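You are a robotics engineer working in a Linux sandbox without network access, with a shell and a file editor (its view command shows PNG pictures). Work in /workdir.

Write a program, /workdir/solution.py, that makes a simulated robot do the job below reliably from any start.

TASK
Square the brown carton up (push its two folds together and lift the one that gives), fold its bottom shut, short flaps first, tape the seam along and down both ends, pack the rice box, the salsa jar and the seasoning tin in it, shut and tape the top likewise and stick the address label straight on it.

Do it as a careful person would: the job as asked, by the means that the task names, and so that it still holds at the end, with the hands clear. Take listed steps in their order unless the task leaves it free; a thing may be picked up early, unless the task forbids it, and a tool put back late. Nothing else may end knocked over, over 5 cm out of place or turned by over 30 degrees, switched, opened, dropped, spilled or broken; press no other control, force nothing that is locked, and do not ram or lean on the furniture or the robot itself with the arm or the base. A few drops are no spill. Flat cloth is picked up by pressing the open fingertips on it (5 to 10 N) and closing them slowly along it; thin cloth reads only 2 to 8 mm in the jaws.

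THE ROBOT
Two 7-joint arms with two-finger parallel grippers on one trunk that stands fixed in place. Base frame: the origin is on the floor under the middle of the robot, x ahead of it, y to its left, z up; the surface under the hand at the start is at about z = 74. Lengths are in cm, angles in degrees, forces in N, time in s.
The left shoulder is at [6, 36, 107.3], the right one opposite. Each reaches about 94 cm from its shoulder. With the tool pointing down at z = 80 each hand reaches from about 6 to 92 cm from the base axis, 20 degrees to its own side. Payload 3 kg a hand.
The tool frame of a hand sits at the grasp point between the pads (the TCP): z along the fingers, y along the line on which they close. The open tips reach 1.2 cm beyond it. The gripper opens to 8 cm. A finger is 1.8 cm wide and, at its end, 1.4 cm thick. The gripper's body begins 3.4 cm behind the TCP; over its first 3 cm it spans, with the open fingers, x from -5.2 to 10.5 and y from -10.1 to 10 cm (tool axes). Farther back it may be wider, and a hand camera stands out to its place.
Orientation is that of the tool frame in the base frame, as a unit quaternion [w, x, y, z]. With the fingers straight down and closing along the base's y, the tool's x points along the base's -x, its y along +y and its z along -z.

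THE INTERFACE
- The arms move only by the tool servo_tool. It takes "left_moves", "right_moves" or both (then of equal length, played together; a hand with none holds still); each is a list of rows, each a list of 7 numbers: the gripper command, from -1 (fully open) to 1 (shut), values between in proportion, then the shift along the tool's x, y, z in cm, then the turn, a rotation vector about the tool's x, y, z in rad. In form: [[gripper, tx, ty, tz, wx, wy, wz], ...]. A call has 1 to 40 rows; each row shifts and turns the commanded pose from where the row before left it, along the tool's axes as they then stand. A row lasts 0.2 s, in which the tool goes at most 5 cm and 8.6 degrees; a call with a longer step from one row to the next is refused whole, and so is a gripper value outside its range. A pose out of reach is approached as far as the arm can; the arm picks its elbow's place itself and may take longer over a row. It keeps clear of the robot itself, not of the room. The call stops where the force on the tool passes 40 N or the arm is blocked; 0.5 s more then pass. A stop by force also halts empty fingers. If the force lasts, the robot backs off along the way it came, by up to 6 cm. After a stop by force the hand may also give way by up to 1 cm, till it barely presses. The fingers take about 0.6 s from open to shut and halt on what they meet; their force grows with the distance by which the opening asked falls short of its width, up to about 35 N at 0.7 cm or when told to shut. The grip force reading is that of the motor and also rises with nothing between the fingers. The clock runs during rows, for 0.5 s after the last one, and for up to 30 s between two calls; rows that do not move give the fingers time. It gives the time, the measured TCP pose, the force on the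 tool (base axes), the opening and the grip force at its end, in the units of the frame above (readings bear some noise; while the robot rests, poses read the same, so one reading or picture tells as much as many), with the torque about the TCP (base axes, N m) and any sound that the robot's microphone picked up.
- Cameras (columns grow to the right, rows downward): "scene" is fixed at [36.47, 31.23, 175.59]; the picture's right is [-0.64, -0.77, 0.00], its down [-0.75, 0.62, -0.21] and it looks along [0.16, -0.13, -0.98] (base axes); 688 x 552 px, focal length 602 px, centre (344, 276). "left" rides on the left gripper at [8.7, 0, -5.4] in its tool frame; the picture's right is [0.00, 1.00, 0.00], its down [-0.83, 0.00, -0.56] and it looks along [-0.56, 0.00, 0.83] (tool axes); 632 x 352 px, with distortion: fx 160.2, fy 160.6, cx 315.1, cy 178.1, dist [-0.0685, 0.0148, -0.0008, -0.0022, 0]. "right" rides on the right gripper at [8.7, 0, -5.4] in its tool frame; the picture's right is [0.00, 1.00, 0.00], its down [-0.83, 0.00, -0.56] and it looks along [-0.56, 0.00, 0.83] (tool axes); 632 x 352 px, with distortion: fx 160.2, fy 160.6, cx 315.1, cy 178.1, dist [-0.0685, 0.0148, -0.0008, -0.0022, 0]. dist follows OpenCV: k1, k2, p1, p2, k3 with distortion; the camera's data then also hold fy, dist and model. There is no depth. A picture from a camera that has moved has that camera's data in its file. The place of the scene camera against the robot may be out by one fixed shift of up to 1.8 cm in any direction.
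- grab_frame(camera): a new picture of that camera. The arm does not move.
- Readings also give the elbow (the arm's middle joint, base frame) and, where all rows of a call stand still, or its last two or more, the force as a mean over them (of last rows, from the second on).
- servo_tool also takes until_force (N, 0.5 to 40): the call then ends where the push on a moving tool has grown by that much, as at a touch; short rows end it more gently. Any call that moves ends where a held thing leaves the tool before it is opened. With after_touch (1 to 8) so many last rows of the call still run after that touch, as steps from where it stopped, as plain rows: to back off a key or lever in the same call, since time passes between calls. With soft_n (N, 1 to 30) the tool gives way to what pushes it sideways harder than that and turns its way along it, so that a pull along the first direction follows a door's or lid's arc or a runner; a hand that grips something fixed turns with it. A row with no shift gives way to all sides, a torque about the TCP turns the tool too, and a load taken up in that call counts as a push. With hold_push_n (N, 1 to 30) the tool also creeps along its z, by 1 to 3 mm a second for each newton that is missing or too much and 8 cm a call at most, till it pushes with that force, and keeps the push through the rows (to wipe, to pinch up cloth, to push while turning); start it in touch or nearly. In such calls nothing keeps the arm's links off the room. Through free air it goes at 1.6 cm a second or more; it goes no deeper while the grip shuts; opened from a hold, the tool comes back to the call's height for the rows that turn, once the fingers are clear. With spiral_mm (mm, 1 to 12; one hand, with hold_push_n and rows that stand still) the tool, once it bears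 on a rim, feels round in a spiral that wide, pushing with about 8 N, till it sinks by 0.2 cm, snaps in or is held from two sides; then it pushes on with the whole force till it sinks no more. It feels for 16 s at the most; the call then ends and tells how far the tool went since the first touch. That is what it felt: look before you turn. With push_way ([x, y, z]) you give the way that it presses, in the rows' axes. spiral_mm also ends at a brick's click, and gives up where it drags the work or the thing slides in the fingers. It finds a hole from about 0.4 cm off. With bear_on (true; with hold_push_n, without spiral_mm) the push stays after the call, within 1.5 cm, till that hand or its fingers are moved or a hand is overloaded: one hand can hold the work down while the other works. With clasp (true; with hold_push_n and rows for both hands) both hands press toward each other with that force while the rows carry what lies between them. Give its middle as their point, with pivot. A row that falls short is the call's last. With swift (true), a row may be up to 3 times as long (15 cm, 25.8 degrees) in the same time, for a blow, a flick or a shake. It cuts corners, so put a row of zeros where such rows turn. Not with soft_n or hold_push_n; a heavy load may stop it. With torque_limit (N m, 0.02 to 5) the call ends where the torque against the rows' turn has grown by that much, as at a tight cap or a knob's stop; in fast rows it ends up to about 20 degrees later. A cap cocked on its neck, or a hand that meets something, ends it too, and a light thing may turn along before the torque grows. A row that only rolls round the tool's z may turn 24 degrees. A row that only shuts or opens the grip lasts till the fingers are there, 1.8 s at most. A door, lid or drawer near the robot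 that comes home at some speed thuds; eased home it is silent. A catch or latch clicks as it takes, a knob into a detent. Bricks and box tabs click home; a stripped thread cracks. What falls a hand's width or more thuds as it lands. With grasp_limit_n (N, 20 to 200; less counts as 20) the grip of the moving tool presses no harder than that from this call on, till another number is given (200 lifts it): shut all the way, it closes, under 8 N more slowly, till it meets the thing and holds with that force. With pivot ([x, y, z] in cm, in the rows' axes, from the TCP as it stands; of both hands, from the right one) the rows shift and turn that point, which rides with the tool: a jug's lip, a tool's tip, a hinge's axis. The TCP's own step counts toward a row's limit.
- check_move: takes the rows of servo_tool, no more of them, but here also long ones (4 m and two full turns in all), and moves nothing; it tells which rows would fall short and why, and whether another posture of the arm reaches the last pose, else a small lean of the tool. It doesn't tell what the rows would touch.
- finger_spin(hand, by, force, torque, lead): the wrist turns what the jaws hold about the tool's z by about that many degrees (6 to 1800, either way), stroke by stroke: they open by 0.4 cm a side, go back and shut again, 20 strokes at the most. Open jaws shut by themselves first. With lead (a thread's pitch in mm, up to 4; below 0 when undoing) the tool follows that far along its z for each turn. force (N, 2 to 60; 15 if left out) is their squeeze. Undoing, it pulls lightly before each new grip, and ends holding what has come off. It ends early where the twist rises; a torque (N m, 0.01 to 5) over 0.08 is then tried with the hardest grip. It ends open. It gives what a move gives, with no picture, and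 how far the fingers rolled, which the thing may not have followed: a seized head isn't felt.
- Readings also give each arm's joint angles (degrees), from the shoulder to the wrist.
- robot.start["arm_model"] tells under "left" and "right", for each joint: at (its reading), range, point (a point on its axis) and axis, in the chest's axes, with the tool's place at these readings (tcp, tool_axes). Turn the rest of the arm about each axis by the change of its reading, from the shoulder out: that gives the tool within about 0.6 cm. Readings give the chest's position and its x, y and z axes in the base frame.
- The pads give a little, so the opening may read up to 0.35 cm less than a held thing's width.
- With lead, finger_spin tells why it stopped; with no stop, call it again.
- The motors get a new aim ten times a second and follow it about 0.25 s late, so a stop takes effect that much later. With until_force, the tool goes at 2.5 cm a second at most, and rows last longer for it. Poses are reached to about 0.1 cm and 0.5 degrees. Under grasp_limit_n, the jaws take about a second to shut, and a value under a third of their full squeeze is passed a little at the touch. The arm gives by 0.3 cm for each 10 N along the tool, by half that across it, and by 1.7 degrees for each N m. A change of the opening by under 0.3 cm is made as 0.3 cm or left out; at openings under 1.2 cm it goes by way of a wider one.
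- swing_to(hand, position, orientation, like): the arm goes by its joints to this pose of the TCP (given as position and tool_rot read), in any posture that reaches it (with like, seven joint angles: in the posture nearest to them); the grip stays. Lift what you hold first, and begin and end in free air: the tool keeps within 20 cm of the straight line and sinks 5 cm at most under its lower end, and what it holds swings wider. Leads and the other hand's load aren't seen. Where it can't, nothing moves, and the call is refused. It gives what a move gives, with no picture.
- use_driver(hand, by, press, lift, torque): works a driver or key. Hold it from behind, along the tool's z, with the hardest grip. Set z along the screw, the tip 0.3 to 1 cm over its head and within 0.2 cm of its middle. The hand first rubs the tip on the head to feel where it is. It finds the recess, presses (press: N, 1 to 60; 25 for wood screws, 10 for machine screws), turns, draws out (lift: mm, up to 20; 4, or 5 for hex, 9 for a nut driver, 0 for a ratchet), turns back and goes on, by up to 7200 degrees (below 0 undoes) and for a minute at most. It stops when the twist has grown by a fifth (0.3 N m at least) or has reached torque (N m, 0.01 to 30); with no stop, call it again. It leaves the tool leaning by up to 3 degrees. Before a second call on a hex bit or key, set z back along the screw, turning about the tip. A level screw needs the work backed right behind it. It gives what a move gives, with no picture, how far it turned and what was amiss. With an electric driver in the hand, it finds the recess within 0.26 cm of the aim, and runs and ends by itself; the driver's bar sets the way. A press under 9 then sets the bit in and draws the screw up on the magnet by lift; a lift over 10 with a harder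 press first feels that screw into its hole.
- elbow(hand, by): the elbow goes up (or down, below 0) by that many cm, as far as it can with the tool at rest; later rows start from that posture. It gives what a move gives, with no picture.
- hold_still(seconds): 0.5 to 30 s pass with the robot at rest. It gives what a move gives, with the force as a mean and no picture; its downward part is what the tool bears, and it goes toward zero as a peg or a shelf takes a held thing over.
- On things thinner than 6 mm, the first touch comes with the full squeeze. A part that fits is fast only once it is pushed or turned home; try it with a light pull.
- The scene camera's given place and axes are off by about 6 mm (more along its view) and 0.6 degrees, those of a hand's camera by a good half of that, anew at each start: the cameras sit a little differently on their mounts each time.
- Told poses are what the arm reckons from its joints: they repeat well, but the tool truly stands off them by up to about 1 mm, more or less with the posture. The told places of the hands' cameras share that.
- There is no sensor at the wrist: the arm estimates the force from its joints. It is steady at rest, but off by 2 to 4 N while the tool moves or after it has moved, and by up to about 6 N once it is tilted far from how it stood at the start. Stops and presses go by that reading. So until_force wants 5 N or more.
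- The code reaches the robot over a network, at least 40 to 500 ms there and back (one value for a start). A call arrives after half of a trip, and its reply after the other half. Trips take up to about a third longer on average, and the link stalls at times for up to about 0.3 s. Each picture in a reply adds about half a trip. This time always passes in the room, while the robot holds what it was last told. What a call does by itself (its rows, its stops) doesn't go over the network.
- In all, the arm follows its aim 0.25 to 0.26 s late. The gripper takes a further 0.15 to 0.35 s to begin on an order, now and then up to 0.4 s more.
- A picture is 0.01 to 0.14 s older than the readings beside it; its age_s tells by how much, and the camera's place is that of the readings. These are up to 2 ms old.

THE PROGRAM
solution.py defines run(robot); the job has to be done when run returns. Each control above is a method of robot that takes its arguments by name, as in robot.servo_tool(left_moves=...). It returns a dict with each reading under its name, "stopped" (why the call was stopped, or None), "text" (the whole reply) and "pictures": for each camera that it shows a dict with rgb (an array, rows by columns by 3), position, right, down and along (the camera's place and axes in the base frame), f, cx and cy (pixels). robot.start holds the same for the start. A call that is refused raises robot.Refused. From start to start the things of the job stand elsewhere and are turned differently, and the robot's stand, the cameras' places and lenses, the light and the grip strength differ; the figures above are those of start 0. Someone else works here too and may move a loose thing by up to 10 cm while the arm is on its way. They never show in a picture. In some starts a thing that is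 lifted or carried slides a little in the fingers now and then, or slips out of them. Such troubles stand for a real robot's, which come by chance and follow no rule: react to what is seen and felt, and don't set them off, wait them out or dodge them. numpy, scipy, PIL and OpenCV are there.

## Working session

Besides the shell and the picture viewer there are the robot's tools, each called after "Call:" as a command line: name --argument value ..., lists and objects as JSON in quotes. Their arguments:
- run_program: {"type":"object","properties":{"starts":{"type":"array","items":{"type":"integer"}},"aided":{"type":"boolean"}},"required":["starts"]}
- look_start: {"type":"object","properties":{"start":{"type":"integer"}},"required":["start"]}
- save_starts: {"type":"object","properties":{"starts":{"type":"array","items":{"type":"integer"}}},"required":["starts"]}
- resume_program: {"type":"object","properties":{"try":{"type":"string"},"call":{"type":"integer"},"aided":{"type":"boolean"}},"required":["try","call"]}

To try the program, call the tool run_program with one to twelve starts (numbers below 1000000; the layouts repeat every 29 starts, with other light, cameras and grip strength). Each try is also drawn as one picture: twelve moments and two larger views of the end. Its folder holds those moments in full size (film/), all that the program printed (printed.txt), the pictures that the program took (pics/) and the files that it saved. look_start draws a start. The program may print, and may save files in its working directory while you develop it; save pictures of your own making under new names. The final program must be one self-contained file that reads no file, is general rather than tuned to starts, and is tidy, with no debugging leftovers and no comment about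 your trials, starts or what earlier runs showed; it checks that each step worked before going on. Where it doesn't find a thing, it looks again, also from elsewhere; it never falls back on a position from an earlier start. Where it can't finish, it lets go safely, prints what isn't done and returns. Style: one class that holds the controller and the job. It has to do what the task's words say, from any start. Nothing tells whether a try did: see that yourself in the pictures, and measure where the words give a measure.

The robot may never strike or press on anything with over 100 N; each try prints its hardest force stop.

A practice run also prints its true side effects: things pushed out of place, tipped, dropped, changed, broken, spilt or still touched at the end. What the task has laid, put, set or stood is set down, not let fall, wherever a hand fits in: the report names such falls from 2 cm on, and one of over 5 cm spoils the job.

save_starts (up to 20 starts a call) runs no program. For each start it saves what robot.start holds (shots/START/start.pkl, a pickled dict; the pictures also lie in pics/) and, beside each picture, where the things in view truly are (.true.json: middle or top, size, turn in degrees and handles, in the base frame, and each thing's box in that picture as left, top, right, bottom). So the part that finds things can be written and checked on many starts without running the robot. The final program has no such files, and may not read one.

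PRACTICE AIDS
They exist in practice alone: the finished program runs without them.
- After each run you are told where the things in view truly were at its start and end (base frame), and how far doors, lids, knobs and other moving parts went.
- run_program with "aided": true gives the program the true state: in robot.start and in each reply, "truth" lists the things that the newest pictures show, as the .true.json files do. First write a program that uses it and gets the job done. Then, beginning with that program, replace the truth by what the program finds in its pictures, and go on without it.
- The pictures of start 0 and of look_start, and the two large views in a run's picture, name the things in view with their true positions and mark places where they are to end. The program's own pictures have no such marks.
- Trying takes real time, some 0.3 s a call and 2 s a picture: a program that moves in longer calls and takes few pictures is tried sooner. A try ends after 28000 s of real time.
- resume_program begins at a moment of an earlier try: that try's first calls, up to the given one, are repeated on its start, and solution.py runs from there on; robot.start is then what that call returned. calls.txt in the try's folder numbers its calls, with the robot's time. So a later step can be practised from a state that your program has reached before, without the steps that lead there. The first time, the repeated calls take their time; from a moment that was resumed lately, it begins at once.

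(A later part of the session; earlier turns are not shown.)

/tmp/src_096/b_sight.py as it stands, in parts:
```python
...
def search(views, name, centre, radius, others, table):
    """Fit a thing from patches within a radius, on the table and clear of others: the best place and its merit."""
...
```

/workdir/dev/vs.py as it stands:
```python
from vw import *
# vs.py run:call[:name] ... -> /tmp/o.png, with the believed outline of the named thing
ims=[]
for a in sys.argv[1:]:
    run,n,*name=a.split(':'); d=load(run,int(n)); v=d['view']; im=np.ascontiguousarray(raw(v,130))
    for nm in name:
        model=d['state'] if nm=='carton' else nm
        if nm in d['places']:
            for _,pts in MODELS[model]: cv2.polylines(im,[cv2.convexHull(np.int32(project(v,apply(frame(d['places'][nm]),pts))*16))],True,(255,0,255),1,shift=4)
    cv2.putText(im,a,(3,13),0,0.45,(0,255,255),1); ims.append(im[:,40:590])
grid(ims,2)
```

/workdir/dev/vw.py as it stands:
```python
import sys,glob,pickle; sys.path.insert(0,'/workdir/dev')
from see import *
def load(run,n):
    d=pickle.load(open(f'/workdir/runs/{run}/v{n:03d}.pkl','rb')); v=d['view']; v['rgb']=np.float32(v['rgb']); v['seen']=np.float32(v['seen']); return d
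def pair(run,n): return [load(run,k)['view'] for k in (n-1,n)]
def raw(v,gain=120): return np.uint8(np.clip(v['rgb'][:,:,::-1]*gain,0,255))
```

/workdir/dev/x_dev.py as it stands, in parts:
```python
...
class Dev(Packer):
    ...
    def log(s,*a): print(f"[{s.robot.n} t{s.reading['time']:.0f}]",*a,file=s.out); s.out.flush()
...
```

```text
truly, parts that move: brown carton back wall turns from 90 (shut) to 0 (open) degrees: 178 at the start, 45 to 178 on the way, 92.3 at the end; brown carton back top flap turns from 90 (shut) to 0 (open) degrees: 0 at the start, -41.4 to 90.3 on the way, 89.9 at the end; brown carton back bottom flap turns from 90 (shut) to 0 (open) degrees: 0 at the start, 0 to 90.3 on the way, 90 at the end; brown carton left wall turns from 90 (shut) to 0 (open) degrees: 2 at the start, 2 to 135 on the way, 87.7 at the end; brown carton left bottom flap turns from 90 (shut) to 0 (open) degrees: 0 at the start, 0 to 161.5 on the way, 89.7 at the end; brown carton left top flap turns from 90 (shut) to 0 (open) degrees: 0 at the start, -81.9 to 93.7 on the way, 89.8 at the end; brown carton front bottom flap turns from 90 (shut) to 0 (open) degrees: 0 at the start, 0 to 90.3 on the way, 90 at the end; brown carton front top flap turns from 90 (shut) to 0 (open) degrees: 0 at the start, -42.1 to 90.3 on the way, 90.1 at the end
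all done

start 2019: the program ran to its end; ended at 902 s after 533 calls; force stops 1, the hardest at 40 N; side effects: none; picture: runs/097_start2019/film.png
truly, at the start (base frame, cm): brown carton middle [56.2, 20.0, 74.2], turned -13.0 degrees; rice box middle [57.6, 43.4, 77.6], turned 153.0 degrees; brown carton inside top [55.2, 15.7, 82.3], turned -13.0 degrees; salsa jar middle [46.1, -3.2, 77.5], turned 13.0 degrees; seasoning tin middle [43.7, 33.2, 77.7], turned 96.0 degrees; address label middle [76.3, 45.0, 81.5], turned -84.0 degrees; brown carton back bottom flap middle [69.8, 7.5, 75.1], turned to 0.0 degrees (shut 90.0, open 0.0); red tape gun middle [69.0, -24.2, 76.9], turned -3.0 degrees; brown carton back wall middle [71.8, 16.4, 75.1], turned to 178.0 degrees (shut 90.0, open 0.0); brown carton front bottom flap middle [54.2, 11.1, 74.2], turned to 0.0 degrees (shut 90.0, open 0.0); leaflet middle [97.0, 8.2, 87.3], turned -91.0 degrees; brown carton left top flap middle [54.7, 29.3, 74.8], turned to 0.0 degrees (shut 90.0, open 0.0); brown carton left bottom flap middle [50.9, 12.3, 74.8], turned to 0.0 degrees (shut 90.0, open 0.0); brown carton left wall middle [52.8, 20.8, 74.8], turned to 2.0 degrees (shut 90.0, open 0.0); brown carton front top flap middle [58.3, 28.9, 74.2], turned to 0.0 degrees (shut 90.0, open 0.0); brown carton back top flap middle [73.8, 25.4, 75.1], turned to 0.0 degrees (shut 90.0, open 0.0)
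truly, at the end (base frame, cm): brown carton middle [55.7, 13.9, 79.2], turned 11.0 degrees; address label middle [57.2, 9.6, 84.5], turned -79.0 degrees; brown carton front top flap middle [56.4, 9.9, 84.3], turned to 90.0 degrees (shut 90.0, open 0.0); brown carton back top flap middle [58.6, 1.9, 84.3], turned to 89.7 degrees (shut 90.0, open 0.0); brown carton left top flap middle [50.0, 4.6, 83.9], turned to 89.7 degrees (shut 90.0, open 0.0); brown carton right top flap middle [65.0, 7.1, 83.9], turned to 89.7 degrees (shut 90.0, open 0.0); brown carton back wall middle [59.3, -2.1, 79.2], turned to 92.3 degrees (shut 90.0, open 0.0); brown carton left wall middle [46.0, 3.7, 79.2], turned to 87.7 degrees (shut 90.0, open 0.0); red tape gun middle [69.2, -23.9, 76.9], turned -2.0 degrees
truly, parts that move: brown carton back bottom flap turns from 90 (shut) to 0 (open) degrees: 0 at the start, 0 to 90.3 on the way, 90 at the end; brown carton back wall turns from 90 (shut) to 0 (open) degrees: 178 at the start, 45 to 178 on the way, 92.3 at the end; brown carton front bottom flap turns from 90 (shut) to 0 (open) degrees: 0 at the start, 0 to 90.3 on the way, 90 at the end; brown carton left top flap turns from 90 (shut) to 0 (open) degrees: 0 at the start, -83.7 to 92.9 on the way, 89.7 at the end; brown carton left bottom flap turns from 90 (shut) to 0 (open) degrees: 0 at the start, -0.1 to 163.2 on the way, 89.7 at the end; brown carton left wall turns from 90 (shut) to 0 (open) degrees: 2 at the start, 2 to 135 on the way, 87.7 at the end; brown carton front top flap turns from 90 (shut) to 0 (open) degrees: 0 at the start, -43.7 to 90.1 on the way, 90 at the end; brown carton back top flap turns from 90 (shut) to 0 (open) degrees: 0 at the start, -43.6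 to 90.1 on the way, 89.7 at the end
all done

start 2020: the program ran to its end; ended at 892 s after 511 calls; force stops 0; side effects: none; picture: runs/097_start2020/film.png
truly, at the start (base frame, cm): brown carton middle [57.6, 15.2, 74.2], turned -64.0 degrees; rice box middle [50.6, 52.5, 77.6], turned 3.0 degrees; brown carton inside top [53.6, 13.3, 82.3], turned -64.0 degrees; salsa jar middle [45.8, -14.1, 77.5], turned -83.0 degrees; seasoning tin middle [44.8, 38.7, 77.7], turned -62.0 degrees; address label middle [71.3, 48.8, 81.5], turned -70.0 degrees; brown carton back bottom flap middle [56.2, -3.2, 75.1], turned to 0.0 degrees (shut 90.0, open 0.0); brown carton left wall middle [56.1, 18.3, 74.8], turned to 2.0 degrees (shut 90.0, open 0.0); brown carton back wall middle [64.5, 0.8, 75.1], turned to 178.0 degrees (shut 90.0, open 0.0); brown carton left bottom flap middle [48.2, 14.6, 74.8], turned to 0.0 degrees (shut 90.0, open 0.0); brown carton left top flap middle [64.0, 22.1, 74.8], turned to 0.0 degrees (shut 90.0, open 0.0); brown carton front bottom flap middle [49.3, 11.2, 74.2], turned to 0.0 degrees (shut 90.0, open 0.0); label feeder middle [73.8, 49.7, 77.7], turned -70.0 degrees; brown carton front top flap middle [65.8, 19.1, 74.2], turned to 0.0 degrees (shut 90.0, open 0.0); brown carton back top flap middle [72.7, 4.7, 75.1], turned to 0.0 degrees (shut 90.0, open 0.0); red tape gun middle [68.9, -18.2, 76.9], turned 3.0 degrees
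truly, at the end (base frame, cm): brown carton middle [55.8, 15.2, 79.2], turned 11.0 degrees; address label middle [57.2, 11.2, 84.5], turned -78.0 degrees; brown carton front top flap middle [56.6, 11.2, 84.3], turned to 90.0 degrees (shut 90.0, open 0.0); brown carton back top flap middle [58.8, 3.3, 84.3], turned to 89.7 degrees (shut 90.0, open 0.0); brown carton left top flap middle [50.2, 5.9, 83.9], turned to 89.7 degrees (shut 90.0, open 0.0); brown carton right top flap middle [65.2, 8.6, 83.9], turned to 89.7 degrees (shut 90.0, open 0.0); brown carton back wall middle [59.6, -0.7, 79.2], turned to 92.3 degrees (shut 90.0, open 0.0); brown carton left wall middle [46.3, 5.0, 79.2], turned to 87.7 degrees (shut 90.0, open 0.0); red tape gun middle [69.3, -18.1, 76.9], turned 3.0 degrees
truly, parts that move: brown carton back bottom flap turns from 90 (shut) to 0 (open) degrees: 0 at the start, 0 to 90.3 on the way, 90 at the end; brown carton left wall turns from 90 (shut) to 0 (open) degrees: 2 at the start, 2 to 135 on the way, 87.7 at the end; brown carton back wall turns from 90 (shut) to 0 (open) degrees: 178 at the start, 45 to 178 on the way, 92.3 at the end; brown carton left bottom flap turns from 90 (shut) to 0 (open) degrees: 0 at the start, 0 to 163.3 on the way, 89.7 at the end; brown carton left top flap turns from 90 (shut) to 0 (open) degrees: 0 at the start, -82.8 to 92.7 on the way, 89.7 at the end; brown carton front bottom flap turns from 90 (shut) to 0 (open) degrees: 0 at the start, 0 to 90.3 on the way, 90 at the end; brown carton front top flap turns from 90 (shut) to 0 (open) degrees: 0 at the start, -43.2 to 90.1 on the way, 90 at the end; brown carton back top flap turns from 90 (shut) to 0 (open) degrees: 0 at the start, -42.3 to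 90.1 on the way, 89.7 at the end
all done

start 2021: the program ran to its end; ended at 880 s after 523 calls; force stops 0; side effects: none; picture: runs/097_start2021/film.png
truly, at the start (base frame, cm): rice box middle [70.1, 37.9, 77.6], turned 177.0 degrees; brown carton inside top [59.0, 23.4, 82.3], turned -110.0 degrees; salsa jar middle [46.0, -14.8, 77.5], turned -90.0 degrees; seasoning tin middle [45.8, 49.0, 77.7], turned 32.0 degrees; address label middle [67.0, 48.0, 81.5], turned -90.0 degrees; brown carton left bottom flap middle [56.1, 28.2, 74.8], turned to 0.0 degrees (shut 90.0, open 0.0); brown carton back bottom flap middle [49.1, 10.0, 75.1], turned to 0.0 degrees (shut 90.0, open 0.0); brown carton back wall middle [57.6, 6.9, 75.1], turned to 178.0 degrees (shut 90.0, open 0.0); brown carton front bottom flap middle [54.6, 25.0, 74.2], turned to 0.0 degrees (shut 90.0, open 0.0); label feeder middle [69.6, 48.0, 77.7], turned -90.0 degrees; brown carton back top flap middle [66.2, 3.7, 75.1], turned to 0.0 degrees (shut 90.0, open 0.0); brown carton left wall middle [64.4, 25.2, 74.8], turned to 2.0 degrees (shut 90.0, open 0.0); red tape gun middle [60.4, -23.1, 76.9], turned 10.0 degrees; brown carton left top flap middle [72.6, 22.2, 74.8], turned to 0.0 degrees (shut 90.0, open 0.0); brown carton front top flap middle [71.7, 18.7, 74.2], turned to 0.0 degrees (shut 90.0, open 0.0)
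truly, at the end (base frame, cm): brown carton middle [54.4, 22.1, 79.2], turned 9.0 degrees; address label middle [55.6, 17.7, 84.5], turned -80.0 degrees; brown carton front top flap middle [55.1, 18.1, 84.3], turned to 90.0 degrees (shut 90.0, open 0.0); brown carton back top flap middle [57.0, 10.0, 84.3], turned to 89.7 degrees (shut 90.0, open 0.0); brown carton left top flap middle [48.5, 13.0, 83.9], turned to 89.7 degrees (shut 90.0, open 0.0); brown carton right top flap middle [63.6, 15.1, 83.9], turned to 89.7 degrees (shut 90.0, open 0.0); brown carton back wall middle [57.7, 6.0, 79.2], turned to 92.3 degrees (shut 90.0, open 0.0); red tape gun middle [60.5, -22.9, 76.9], turned 11.0 degrees; brown carton left wall middle [44.5, 12.1, 79.2], turned to 87.7 degrees (shut 90.0, open 0.0); brown carton right wall middle [67.6, 15.9, 79.2], turned to 87.7 degrees (shut 90.0, open 0.0); label feeder middle [69.6, 48.0, 77.7], turned -90.0 degrees
truly, parts that move: brown carton left bottom flap turns from 90 (shut) to 0 (open) degrees: 0 at the start, 0 to 162.6 on the way, 89.7 at the end; brown carton back bottom flap turns from 90 (shut) to 0 (open) degrees: 0 at the start, 0 to 90.3 on the way, 90 at the end; brown carton back wall turns from 90 (shut) to 0 (open) degrees: 178 at the start, 45 to 178 on the way, 92.3 at the end; brown carton front bottom flap turns from 90 (shut) to 0 (open) degrees: 0 at the start, 0 to 90.3 on the way, 90 at the end; brown carton back top flap turns from 90 (shut) to 0 (open) degrees: 0 at the start, -41.8 to 90 on the way, 89.7 at the end; brown carton left wall turns from 90 (shut) to 0 (open) degrees: 2 at the start, 2 to 135 on the way, 87.7 at the end; brown carton left top flap turns from 90 (shut) to 0 (open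) degrees: 0 at the start, -83 to 93.6 on the way, 89.7 at the end; brown carton front top flap turns from 90 (shut) to 0 (open) degrees: 0 at the start, -42.4 to 90 on the way, 90 at the end
all done

start 2022: the program ran to its end; ended at 1337 s after 687 calls; force stops 0; side effects: none; picture: runs/097_start2022/film.png
truly, at the start (base frame, cm): rice box middle [50.8, 54.6, 77.6], turned 57.0 degrees; brown carton inside top [44.3, 32.0, 82.3], turned -71.0 degrees; salsa jar middle [39.3, -0.8, 77.5], turned -120.0 degrees; seasoning tin middle [36.3, 57.4, 77.7], turned 135.0 degrees; address label middle [61.7, 60.3, 81.5], turned -111.0 degrees; brown carton back bottom flap middle [45.0, 15.3, 75.1], turned to 0.0 degrees (shut 90.0, open 0.0); brown carton back wall middle [53.7, 18.3, 75.1], turned to 178.0 degrees (shut 90.0, open 0.0); brown carton left bottom flap middle [39.1, 33.9, 74.8], turned to 0.0 degrees (shut 90.0, open 0.0); brown carton back top flap middle [62.3, 21.2, 75.1], turned to 0.0 degrees (shut 90.0, open 0.0); brown carton left wall middle [47.4, 36.7, 74.8], turned to 2.0 degrees (shut 90.0, open 0.0); brown carton front bottom flap middle [39.9, 30.5, 74.2], turned to 0.0 degrees (shut 90.0, open 0.0); red tape gun middle [61.4, -14.0, 76.9], turned -2.0 degrees; brown carton left top flap middle [55.7, 39.5, 74.8], turned to 0.0 degrees (shut 90.0, open 0.0); leaflet middle [78.7, 17.2, 87.3], turned -76.0 degrees; brown carton front top flap middle [57.2, 36.3, 74.2], turned to 0.0 degrees (shut 90.0, open 0.0); label feeder middle [64.1, 59.4, 77.7], turned -111.0 degrees
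truly, at the end (base frame, cm): brown carton middle [47.3, 23.4, 79.2], turned 17.0 degrees; address label middle [48.7, 19.4, 84.5], turned -73.0 degrees; brown carton front top flap middle [48.5, 19.6, 84.3], turned to 90.0 degrees (shut 90.0, open 0.0); brown carton back top flap middle [51.2, 11.8, 84.3], turned to 89.7 degrees (shut 90.0, open 0.0); brown carton left top flap middle [42.5, 13.5, 83.9], turned to 89.7 degrees (shut 90.0, open 0.0); brown carton right top flap middle [57.1, 17.9, 83.9], turned to 89.7 degrees (shut 90.0, open 0.0); brown carton back wall middle [52.4, 7.9, 79.2], turned to 90.9 degrees (shut 90.0, open 0.0); brown carton left wall middle [38.7, 12.2, 79.2], turned to 89.1 degrees (shut 90.0, open 0.0); red tape gun middle [61.4, -14.0, 76.9], turned -1.0 degrees
truly, parts that move: brown carton back bottom flap turns from 90 (shut) to 0 (open) degrees: 0 at the start, 0 to 90.3 on the way, 90 at the end; brown carton back wall turns from 90 (shut) to 0 (open) degrees: 178 at the start, 45 to 178 on the way, 90.9 at the end; brown carton left bottom flap turns from 90 (shut) to 0 (open) degrees: 0 at the start, 0 to 162.8 on the way, 89.7 at the end; brown carton back top flap turns from 90 (shut) to 0 (open) degrees: 0 at the start, -42 to 90.1 on the way, 89.7 at the end; brown carton left wall turns from 90 (shut) to 0 (open) degrees: 2 at the start, 2 to 135 on the way, 89.1 at the end; brown carton front bottom flap turns from 90 (shut) to 0 (open) degrees: 0 at the start, 0 to 90.3 on the way, 90 at the end; brown carton left top flap turns from 90 (shut) to 0 (open) degrees: 0 at the start, -82.9 to 92.9 on the way, 89.7 at the end; brown carton front top flap turns from 90 (shut) to 0 (open) degrees: 0 at the start, -43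 to 90.1 on the way, 90 at the end
all done
4@146:notdone | 4@224:notdone

start 2023: the program ran to its end; ended at 850 s after 493 calls; force stops 0; side effects: none; picture: runs/097_start2023/film.png
truly, at the start (base frame, cm): brown carton middle [56.5, 19.0, 74.2], turned -90.0 degrees; rice box middle [45.4, 45.2, 77.6], turned 130.0 degrees; brown carton inside top [52.0, 19.0, 82.3], turned -90.0 degrees; salsa jar middle [46.0, -14.8, 77.5], turned -90.0 degrees; seasoning tin middle [64.6, 37.7, 77.7], turned -99.0 degrees; address label middle [67.0, 48.0, 81.5], turned -90.0 degrees; brown carton back top flap middle [65.6, 3.0, 75.1], turned to 0.0 degrees (shut 90.0, open 0.0); brown carton back wall middle [56.5, 3.0, 75.1], turned to 178.0 degrees (shut 90.0, open 0.0); brown carton back bottom flap middle [47.4, 3.0, 75.1], turned to 0.0 degrees (shut 90.0, open 0.0); red tape gun middle [60.4, -23.1, 76.9], turned 10.0 degrees; label feeder middle [69.6, 48.0, 77.7], turned -90.0 degrees; brown carton front top flap middle [65.6, 19.0, 74.2], turned to 0.0 degrees (shut 90.0, open 0.0); brown carton left bottom flap middle [47.8, 22.5, 74.8], turned to 0.0 degrees (shut 90.0, open 0.0); brown carton left top flap middle [65.2, 22.5, 74.8], turned to 0.0 degrees (shut 90.0, open 0.0); brown carton left wall middle [56.5, 22.5, 74.8], turned to 2.0 degrees (shut 90.0, open 0.0); brown carton front bottom flap middle [47.4, 19.0, 74.2], turned to 0.0 degrees (shut 90.0, open 0.0)
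truly, at the end (base frame, cm): brown carton middle [53.8, 19.8, 79.2], turned 10.0 degrees; address label middle [55.4, 15.5, 84.5], turned -79.0 degrees; brown carton front top flap middle [54.6, 15.8, 84.3], turned to 90.0 degrees (shut 90.0, open 0.0); brown carton back top flap middle [56.7, 7.8, 84.3], turned to 89.8 degrees (shut 90.0, open 0.0); brown carton left top flap middle [48.1, 10.6, 83.9], turned to 89.7 degrees (shut 90.0, open 0.0); brown carton right top flap middle [63.1, 13.1, 83.9], turned to 89.7 degrees (shut 90.0, open 0.0); brown carton back wall middle [57.4, 3.8, 79.2], turned to 92.3 degrees (shut 90.0, open 0.0); red tape gun middle [60.4, -22.8, 76.9], turned 10.0 degrees; brown carton left wall middle [44.1, 9.7, 79.2], turned to 87.7 degrees (shut 90.0, open 0.0); brown carton right wall middle [67.1, 13.9, 79.2], turned to 87.7 degrees (shut 90.0, open 0.0); label feeder middle [69.6, 48.0, 77.7], turned -90.0 degrees
truly, parts that move: brown carton back top flap turns from 90 (shut) to 0 (open) degrees: 0 at the start, -42.3 to 90.1 on the way, 89.8 at the end; brown carton back wall turns from 90 (shut) to 0 (open) degrees: 178 at the start, 45 to 178 on the way, 92.3 at the end; brown carton back bottom flap turns from 90 (shut) to 0 (open) degrees: 0 at the start, 0 to 90.3 on the way, 90 at the end; brown carton front top flap turns from 90 (shut) to 0 (open) degrees: 0 at the start, -42.6 to 90.1 on the way, 90 at the end; brown carton left bottom flap turns from 90 (shut) to 0 (open) degrees: 0 at the start, 0 to 163.1 on the way, 89.7 at the end; brown carton left top flap turns from 90 (shut) to 0 (open) degrees: 0 at the start, -83.4 to 90.4 on the way, 89.7 at the end; brown carton left wall turns from 90 (shut) to 0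 (open) degrees: 2 at the start, 2 to 135 on the way, 87.7 at the end; brown carton front bottom flap turns from 90 (shut) to 0 (open) degrees: 0 at the start, 0 to 90.3 on the way, 90 at the end
all done
```

```bash
cd /workdir; W=200 dev/lg 097_start2017 15 | head -50; grep -n "def peeling" -B6 -A32 src/b_ways.py
```

```text
[475 t850] STEP 15 lay the label on it
[475 t850] chose ['left', 45, -1] 0s
[479 t857] swing left [-52. -40. 13. 158. 62. 39. 10.] off 1.0
[482 t860] mv l [40.7 59.3 86.5] F[1. 2. 0.9] w4.57
[483 t860] see label [49.1 60. 3.6] 0.57 moved [0. 0.3 1.] err None None
[484 t862] mv l [44.2 59.5 82.9] F[-1.8 2.6 2.1] w4.57
[485 t864] mv l [44.3 59.5 82.9] F[-1.1 2.1 1.5] w1.39
[487 t867] mv l [45.1 59.5 83.7] F[2.4 1.9 2.9] w0.04
[492 t881] swing left [57. -19. -27. 139. -67. 40. -182.] off 3.0
[495 t884] mv l [54.3 15.2 112.] F[0.3 1.4 -0.1] w0.04
[496 t886] mv l [54.3 15.3 96.1] F[0.7 2. -0.1] w0.04
[497 t893] mv l [51.5 14.6 87.2] F[0.8 2.6 6.3] w0.04
[498 t894] mv l [51.5 14.6 87.4] F[1. 2.5 -0.5] w1.44
[500 t900] mv l [47.1 13.6 104.1] F[0.5 1.4 -2.] w1.44
[501 t900] stuck label [58.3 22. 32.8] -0.17 None None
[502 t902] mv l [47.1 13.6 104.1] F[0.5 1.4 -2.] w0.04
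[503 t904] mv l [54.3 15.3 96.1] F[-0.6 2.7 0.5] w0.04
[504 t911] mv l [51.5 14.6 87.2] F[0. 2.4 8.3] w0.04
[505 t913] mv l [51.5 14.5 87.3] F[-0.4 0.8 0.8] w1.44
[507 t919] mv l [47.1 13.6 104.] F[0.4 2. -0.4] w1.44
[508 t919] stuck label [59.1 22.6 58.1] -0.12 None None
[509 t921] mv l [47.2 13.6 104.] F[0.6 2. -0.2] w0.04
[510 t923] mv l [54.4 15.3 96.] F[-0.4 1.8 -0.6] w0.04
[511 t930] mv l [51.4 14.5 87.1] F[-0.8 2.3 8.3] w0.04
[512 t932] mv l [51.5 14.6 87.3] F[0.6 2.2 0.] w1.44
[514 t938] mv l [47.1 13.6 103.9] F[0.1 2.2 -1.3] w1.44
[515 t938] stuck label [57.9 22. 32.8] -0.18 None None
[517 t945] swing left [-32. -14. 34. 122. 9. 80. 4.] off 0.0
[521 t948] see top taped [56. 11.5 12.7] 0.90 moved [0. -0. -0.4] 
[521 t948] stuck label [54.8 15. 12.7] -0.32 None None
[521 t948] NOT DONE
[529 t962] swing left [57. -19. -28. 139. -66. 40. -183.] off 3.0
[532 t965] mv l [54.4 15.2 112.] F[-0.3 2.6 0.8] w0.0
[533 t967] mv l [54.4 15.2 96.2] F[-0.2 2. -0.4] w0.0
[534 t974] mv l [51.5 14.5 87.2] F[-1.6 1.2 5.5] w0.0
[535 t976] mv l [51.5 14.6 87.5] F[-0.3 1.6 -0.4] w1.4
[537 t982] mv l [47.2 13.6 104.1] F[-0.1 3.2 -0.5] w1.4
[538 t982] stuck label [56.2 14.9 19.6] -0.32 None None
[539 t984] mv l [47.2 13.6 104.1] F[-0.1 3. -0.6] w0.0
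[540 t986] mv l [54.4 15.2 96.1] F[-2.1 1.9 0.9] w0.0
[541 t993] mv l [51.4 14.5 87.1] F[-1.1 0.4 7.] w0.0
[542 t995] mv l [51.5 14.6 87.4] F[-0.1 1.1 0.8] w1.4
[544 t1001] mv l [47.2 13.6 104.] F[0.3 2.8 -0.3] w1.4
[545 t1001] stuck label [56.2 15.3 19.6] -0.33 None None
[546 t1003] mv l [47.2 13.6 104.] F[0.5 2.9 0.] w0.0
[547 t1005] mv l [54.4 15.3 95.9] F[-0.9 2.2 0.9] w0.0
[548 t1012] mv l [51.4 14.5 87.1] F[-1.4 2.9 9.2] w0.0
[549 t1014] mv l [51.5 14.6 87.3] F[-0.5 1.6 0.8] w1.4
[551 t1020] mv l [47.2 13.7 103.9] F[1. 1.3 0.2] w1.4
[552 t1020] stuck label [56.2 15.3 19.6] -0.33 None None
276-    x, y = SLOTS[name]
277-    out = np.sign(x)
278-    return (shift(x - out * width / 2, y, FLOOR) @ turn(Y, -8 * out) @ shift(out * width / 2, 0, max(grasp[2, 3], 6.3))
279-            @ pointing(-Z, -np.sign(y) * Y))
280-
281-
282:def peeling(tilt, side):
283-    """The hand's way in the label's frame: up to its overhang, round that, up with it as it shuts, and away."""
284-    def hand(back, down=0):
285-        return shift(-2, 0, 7.5) @ turn(Y, tilt) @ shift(-3 - back, 0, -down) @ pointing(X, side * Y)
286-
287-    return [hand(5, 1.05), hand(0, 1.05),
288-            *(shift(x, 0, z) @ hand(0) for x, z in ((0, 0), (0.3, 2), (1.3, 4), (2.7, 6.3), (4.5, 9), (4.5, 13)))]
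289-
290-
291-LABEL_PLACE = shift(0, 4.0, UPRIGHT + SKIN)     # the middle of the left top flap
292-
293-
294-def laying(side):
295-    """The hand's way that sets the label's far end down, lowers the rest, and draws the finger out."""
296-    points = [(5.7 - chord * cos(angle), chord * sin(angle))
297-              for angle, chord in ((53, 10.8), (52, 10.6), (40, 10.5), (25, 10.2), (15.5, 9.8))]
298-    points = [np.add(points[0], (0, 3)), *points, *np.add(points[-1], ((0, 0.4), (-3.4, 0.6), (-4.4, 5)))]
299-    return [LABEL_PLACE @ shift(x, 0, z) @ turn(Y, 45) @ pointing(X, side * Y) for x, z in points]
```

```bash
cd /workdir && W=200 dev/lg 097_start2017 15 | head -12; grep -n "force\|>>" runs/097_start2017/log.txt | cut -c1-200 | tail; ls runs/097_start2017/film; python - <<'E'
import cv2,numpy as np,glob
fs=sorted(glob.glob('/workdir/runs/097_start2017/film/*.png'))
import json
ims=[cv2.resize(cv2.imread(f),(516,414)) for f in fs[-4:-2]]
cv2.imwrite('/tmp/a.png',np.hstack(ims))
E
dev/py dev/vs.py 097_start2017:483:label 097_start2017:501 097_start2017:520 097_start2017:521; python -c "
import cv2,numpy as np
a=cv2.imread('/tmp/a.png');b=cv2.imread('/tmp/m.png');a=cv2.resize(a,(b.shape[1],int(a.shape[0]*b.shape[1]/a.shape[1])));cv2.imwrite('/tmp/m.png',np.vstack([b,a]))"
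```

```text
[475 t850] STEP 15 lay the label on it
[475 t850] chose ['left', 45, -1] 0s
[479 t857] swing left [-52. -40. 13. 158. 62. 39. 10.] off 1.0
[482 t860] mv l [40.7 59.3 86.5] F[1. 2. 0.9] w4.57
[483 t860] see label [49.1 60. 3.6] 0.57 moved [0. 0.3 1.] err None None
[484 t862] mv l [44.2 59.5 82.9] F[-1.8 2.6 2.1] w4.57
[485 t864] mv l [44.3 59.5 82.9] F[-1.1 2.1 1.5] w1.39
[487 t867] mv l [45.1 59.5 83.7] F[2.4 1.9 2.9] w0.04
[492 t881] swing left [57. -19. -27. 139. -67. 40. -182.] off 3.0
[495 t884] mv l [54.3 15.2 112.] F[0.3 1.4 -0.1] w0.04
[496 t886] mv l [54.3 15.3 96.1] F[0.7 2. -0.1] w0.04
[497 t893] mv l [51.5 14.6 87.2] F[0.8 2.6 6.3] w0.04
210:[328 t605]    >> heard: thud stopped (left hand): the held thing left the tool; the commanded pose is now the measured one
265:[421 t758]    >> heard: rip 
267:[422 t761]    >> heard: rip 
270:[428 t770]    >> heard: rip 
272:[430 t774]    >> heard: rip, rip 
275:[432 t783]    >> heard: rip, rip, rip 
279:[435 t791]    >> heard: rip 
282:[442 t802]    >> heard: rip 
284:[444 t806]    >> heard: rip, snap, rip 
286:[445 t809]    >> heard: snap 
00_0s.png
01_52s.png
02_90s.png
03_161s.png
04_232s.png
05_327s.png
06_461s.png
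07_635s.png
08_832s.png
09_1035s.png
10_1209s.png
11_1363s.png
```

View /tmp/m.png

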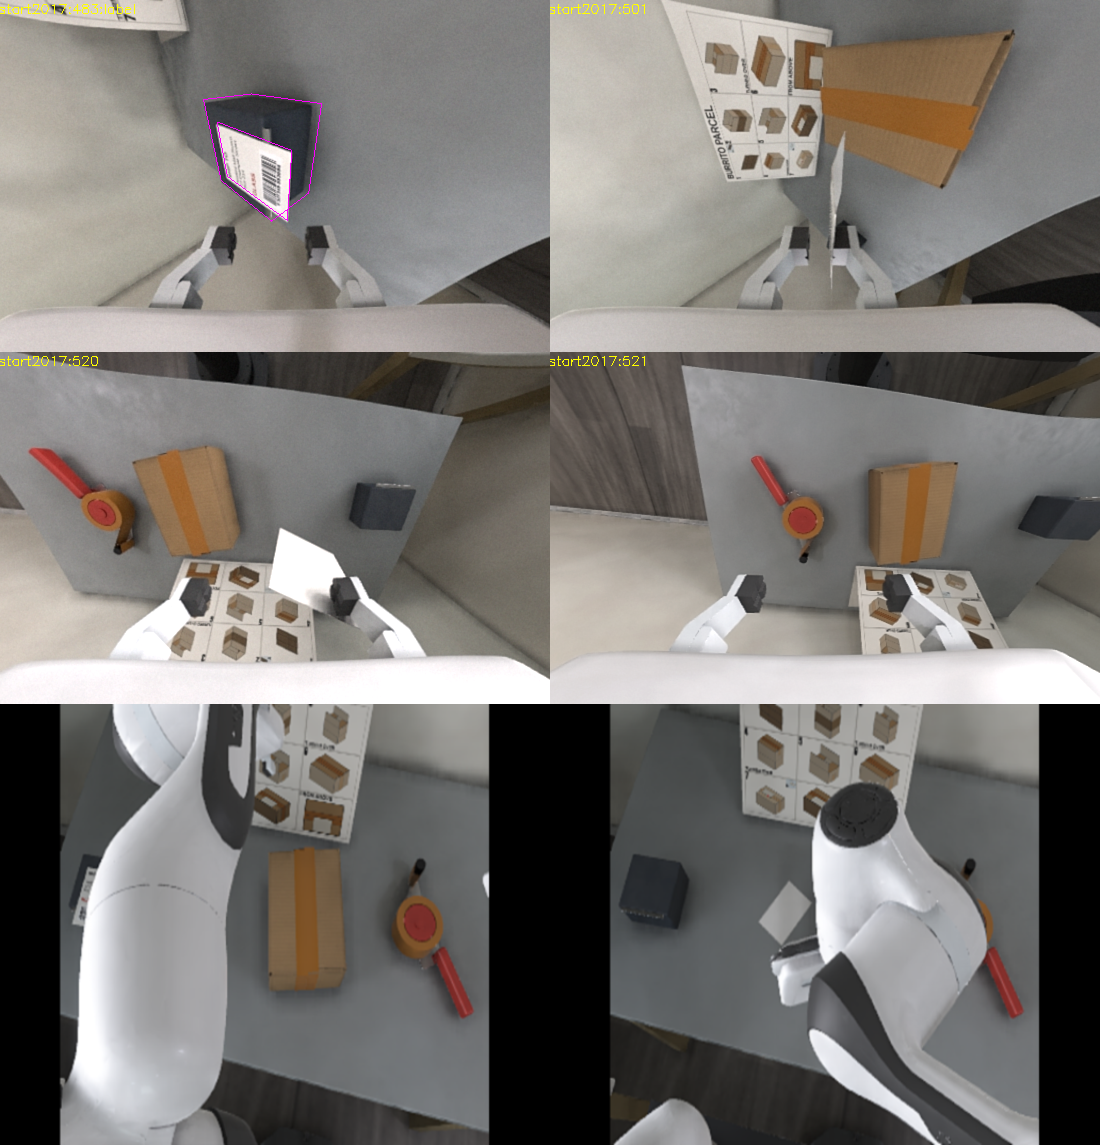

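```bash
cd /workdir && for d in runs/08[4-9]_* runs/093_* runs/097_*; do [ -f $d/log.txt ] || continue; python - $d <<'E'
import sys,re
L=open(sys.argv[1]+'/log.txt').read().split('STEP 15')
if len(L)<2: sys.exit()
t=L[1].split('STEP 16')[0].splitlines()
ch=[l for l in t if 'chose' in l]
m=[re.search(r'\] (-?\d\.\d\d) ',l) for l in t if 'stuck label' in l]
m=[x.group(1) for x in m if x]
see=[l for l in t if 'see label' in l]
F=[re.search(r'F\[(.*?)\] w(.*)',l) for l in t if ' mv ' in l and re.search(r' 8[67]\.\d?\] F',l)]
F=[(f.group(1).split()[2],f.group(2)) for f in F if f and float(f.group(2))<0.5]
print(sys.argv[1][5:],ch[0].split('chose')[1][:17] if ch else '',m[:4],F[:1],see[0].split('moved')[1][:40] if see else '')
E
done | awk '{$1=$1};1' | cut -c1-150
```

```text
084_start29 ['left', 45, -1] ['0.73', '0.74'] [('5.1', '0.04')] [0.4 0.1 1.6] err [0.25, 0.05] 0.6
084_start32 ['left', 45, 1] ['0.87', '0.82'] [('-1.1', '0.04')] [-0.3 0.1 0.3] err [-0.05, -0.06] 0.0
084_start38 ['left', 45, 1] ['0.77', '0.75'] [('-0.1', '0.05')] [0. 0.4 0. ] err [-0.08, 0.27] -1.0
084_start41 ['left', 45, -1] ['0.79', '0.79'] [('-0.2', '0.03')] [ 0.2 -0. 0. ] err [0.1, 0.03] -0.3
084_start43 ['left', 45, 1] ['-0.14', '0.77', '0.75'] [('2.1', '0.03')] [-0.5 0.2 0.6] err [-0.43, -0.1] -0.8
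084_start45 ['left', 45, -1] ['0.79', '0.79'] [('9.', '0.04')] [0. 0.4 0.9] err [0.05, 0.03] 0.9
084_start47 ['left', 45, 1] ['0.78', '0.75'] [('1.2', '0.03')] [-0.2 0. -0.6] err [0.02, 0.06] -0.5
084_start48 ['left', 45, 1] ['-0.17', '0.80', '0.79'] [('3.1', '0.04')] [ 0. -0.3 -2.2] err [-0.07, 0.02] -1.6
084_start49 ['left', 45, 1] ['0.87', '0.82'] [('4.6', '0.02')] [0. 0.2 0. ] err [-0.04, 0.12] 0.3
084_start50 ['left', 45, -1] ['0.79', '0.76'] [('5.1', '0.03')] [ 0.2 -0.2 0. ] err [0.39, -0.06] 0.4
085_start29 ['left', 45, -1] ['0.73', '0.71'] [('6.6', '0.04')] [0.3 0.3 1.3] err [0.19, 0.16] 0.1
085_start44 ['right', 45, -1 ['0.77', '0.71'] [('0.7', '0.03')] [-0.3 0.5 1.8] err [-0.1, 0.1] 0.5
085_start46 ['left', 45, -1] ['0.73', '0.73'] [('-2.6', '0.05')] [-0.1 0.3 1.2] err [-0.08, 0.18] 0.4
085_start51 ['left', 45, -1] ['0.85', '0.77'] [('5.', '0.02')] [-0.1 0.1 0.6] err [-0.28, -0.12] 0.5
085_start53 ['left', 53, 1] ['0.16', '0.21'] [] [0.3 0. 0.6] err [-0.12, -0.07] 0.4
085_start54 ['left', 45, -1] ['0.81', '0.80'] [('2.', '0.03')] [0.1 0. 0. ] err [0.05, -0.01] 0.0
085_start56 ['left', 45, 1] ['0.85', '0.80'] [] [0.1 0.1 0. ] err [-0.05, -0.16] -0.0
085_start57 ['left', 45, 1] ['0.78', '0.71'] [('-1.1', '0.05')] [0.2 0. 0.9] err [0.18, -0.05] -0.0
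086_start31 ['left', 45, 1] ['0.88', '0.82'] [('5.5', '0.03')] [0. 0.2 0.4] err [-0.07, -0.01] -0.4
086_start33 ['left', 45, 1] ['0.81', '0.72'] [('7.', '0.02')] [ 0.2 0.1 -0.4] err [-0.18, 0.05] 0.9
086_start34 ['left', 45, 1] ['0.80', '0.70'] [('-1.3', '0.05')] [0.2 0.4 0.3] err [0.13, 0.12] 0.3
086_start35 ['left', 45, 1] ['0.80', '0.78'] [('3.3', '0.04')] [-0.1 0.1 0. ] err [-0.03, 0.08] -0.6
086_start36 ['left', 45, 1] ['0.80', '0.77'] [('3.5', '0.02')] [0. 0.3 0. ] err [0.06, 0.08] 0.0
086_start37 ['left', 45, -1] ['0.76', '0.78'] [('2.1', '0.03')] [ 0.4 0. -1.2] err [0.04, -0.1] -0.8
086_start39 ['left', 45, 1] ['0.20', '0.09', '0.09', '0.09'] [('8.4', '0.04')] [0.1 0.3 0. ] err [0.0, -0.02] 0.1
086_start40 ['left', 45, 1] ['0.73', '0.75'] [('7.6', '0.02')] [-0.1 0. 0. ] err [-0.01, 0.04] 0.0
086_start42 ['left', 45, 1] ['0.82', '0.80'] [('1.8', '0.04')] [0.3 0.1 0. ] err [-0.01, 0.05] -0.0
086_start52 ['left', 45, 1] ['0.79', '0.81'] [] [0.3 0.2 0. ] err [-0.07, -0.13] 0.4
086_start53 ['left', 53, 1] ['0.77', '0.76'] [('2.4', '0.03')] [0.2 0. 1.2] err [-0.12, -0.06] 0.9
086_start55 ['left', 45, -1] ['0.74', '0.81'] [('-1.3', '0.03')] [0.3 0.1 1.3] err [-0.11, -0.11] -0.2
087_start39 ['left', 45, 1] ['-0.33', '0.83', '0.75'] [('-1.2', '0.03')] [ 0.2 0.3 -0.4] err [0.01, 0.05] -0.2
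088_start58 ['left', 53, 1] ['0.79', '0.78'] [('9.4', '0.02')] [-0. -0. 0.3] err [-0.08, 0.13] 0.2
088_start59 ['left', 45, -1] ['0.80', '0.73'] [('8.2', '0.04')] [ 0.4 -0.1 1.9] err [0.12, -0.03] 0.6
088_start61 ['left', 45, 1] ['0.80', '0.79'] [('1.2', '0.04')] [ 0.3 0.4 -0.3] err [-0.07, -0.13] 0.1
088_start67 ['left', 45, 1] ['0.66', '0.78'] [('-0.3', '0.03')] [0.3 0. 0. ] err [0.11, -0.01] -0.8
088_start74 ['left', 45, -1] ['0.78', '0.78'] [('10.5', '0.02')] [0.3 0.3 0.6] err [0.03, 0.07] 0.6
088_start75 ['left', 45, -1] ['0.77', '0.79'] [('2.7', '0.03')] [0. 0.4 0.6] err [-0.06, 0.27] 0.5
088_start76 ['left', 45, 1] ['0.81', '0.79'] [('6.2', '0.03')] [0.1 0.3 0. ] err [-0.12, -0.07] -0.2
088_start77 ['left', 45, 1] ['-0.10', '-0.14', '0.77', '0.69'] [('4.5', '0.04')] [-0.7 0.3 0.3] err [-0.13, 0.13] -0.1
088_start78 ['left', 45, 1] ['0.82', '0.76'] [('4.9', '0.03')] [0.2 0.1 0.3] err [0.03, -0.07] 0.1
093_start1023 ['left', 45, -1] ['0.81', '0.78'] [('-0.8', '0.04')] [ 0.3 0.2 -0.3] err [0.14, 0.04] -0.9
093_start1039 ['left', 53, 1] ['0.76', '0.75'] [] [0.1 0. 0. ] err [0.05, -0.03] 0.3
093_start70 ['left', 45, 1] ['0.82', '0.80'] [('5.5', '0.04')] [0.1 0.8 2.2] err [-0.03, 0.06] 0.4
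093_start72 ['left', 53, 1] ['0.78', '0.74'] [('6.7', '0.02')] [0. 0.3 1.2] err [-0.25, -0.05] 1.3
093_start73 ['right', 45, -1 ['0.78', '0.67'] [('3.9', '0.03')] [0.1 0.3 0.7] err [-0.1, 0.12] 0.1
093_start79 ['left', 45, -1] ['0.80', '0.78'] [('4.3', '0.03')] [0.3 0. 0. ] err [0.18, -0.02] -0.2
093_start80 ['left', 45, 1] ['0.80', '0.77'] [('2.2', '0.03')] [-0.1 -0.1 1.5] err [-0.24, 0.01] 1.5
093_start81 ['left', 45, 1] ['0.87', '0.81'] [('8.7', '0.04')] [0.3 0.7 1.8] err [-0.41, 0.14] 1.8
093_start83 ['left', 45, 1] ['0.78', '0.78'] [('3.6', '0.03')] [-0.1 0.4 0. ] err [-0.06, -0.06] -0.
093_start84 ['left', 45, -1] ['0.81', '0.80'] [('1.5', '0.03')] [1. 0.5 0. ] err [0.55, 0.01] -0.4
093_start85 ['left', 45, 1] ['0.86', '0.82'] [('-0.6', '0.03')] [0. 0.1 1.2] err [-0.02, 0.02] 0.6
093_start86 ['left', 45, 1] ['0.76', '0.76'] [('6.5', '0.03')] [-0. 0.2 1.6] err [0.07, -0.07] 0.0
097_start2004 ['left', 45, 1] ['0.87', '0.81'] [('-1.4', '0.04')] [0. 0. 0.] err None None
097_start2013 ['left', 45, 1] ['0.78', '0.78'] [('2.8', '0.04')] [-0.1 0.1 3.4] err None None
097_start2014 ['left', 45, 1] ['0.83', '0.79'] [('7.1', '0.03')] [ 0.3 0.1 -0.3] err None None
097_start2015 ['left', 45, 1] ['-0.31', '0.79', '0.76'] [('7.3', '0.04')] [-0.1 -0.1 0. ] err None None
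097_start2016 ['right', 53, -1 ['0.82', '0.71'] [] [-0.1 0.3 0. ] err None None
097_start2017 ['left', 45, -1] ['-0.17', '-0.12', '-0.18', '-0.32'] [('6.3', '0.04')] [0. 0.3 1. ] err None None
097_start2018 ['left', 45, -1] ['0.76', '0.78'] [('0.2', '0.04')] [0.2 0.2 0.3] err None None
097_start2019 ['left', 45, 1] ['0.76', '0.80'] [('7.9', '0.04')] [ 0.2 -0. 1.2] err None None
097_start2020 ['left', 45, 1] ['0.78', '0.72'] [('4.4', '0.03')] [ 0.1 0.3 -1. ] err None None
097_start2021 ['left', 45, 1] ['0.79', '0.74'] [('4.5', '0.04')] [-0.2 -0.1 0.9] err None None
097_start2022 ['left', 45, -1] ['0.56', '0.77'] [('3.7', '0.04')] [-0.2 0.4 0. ] err None None
097_start2023 ['left', 45, 1] ['0.80', '0.78'] [('5.2', '0.04')] [-0.5 0. 0. ] err None None
```

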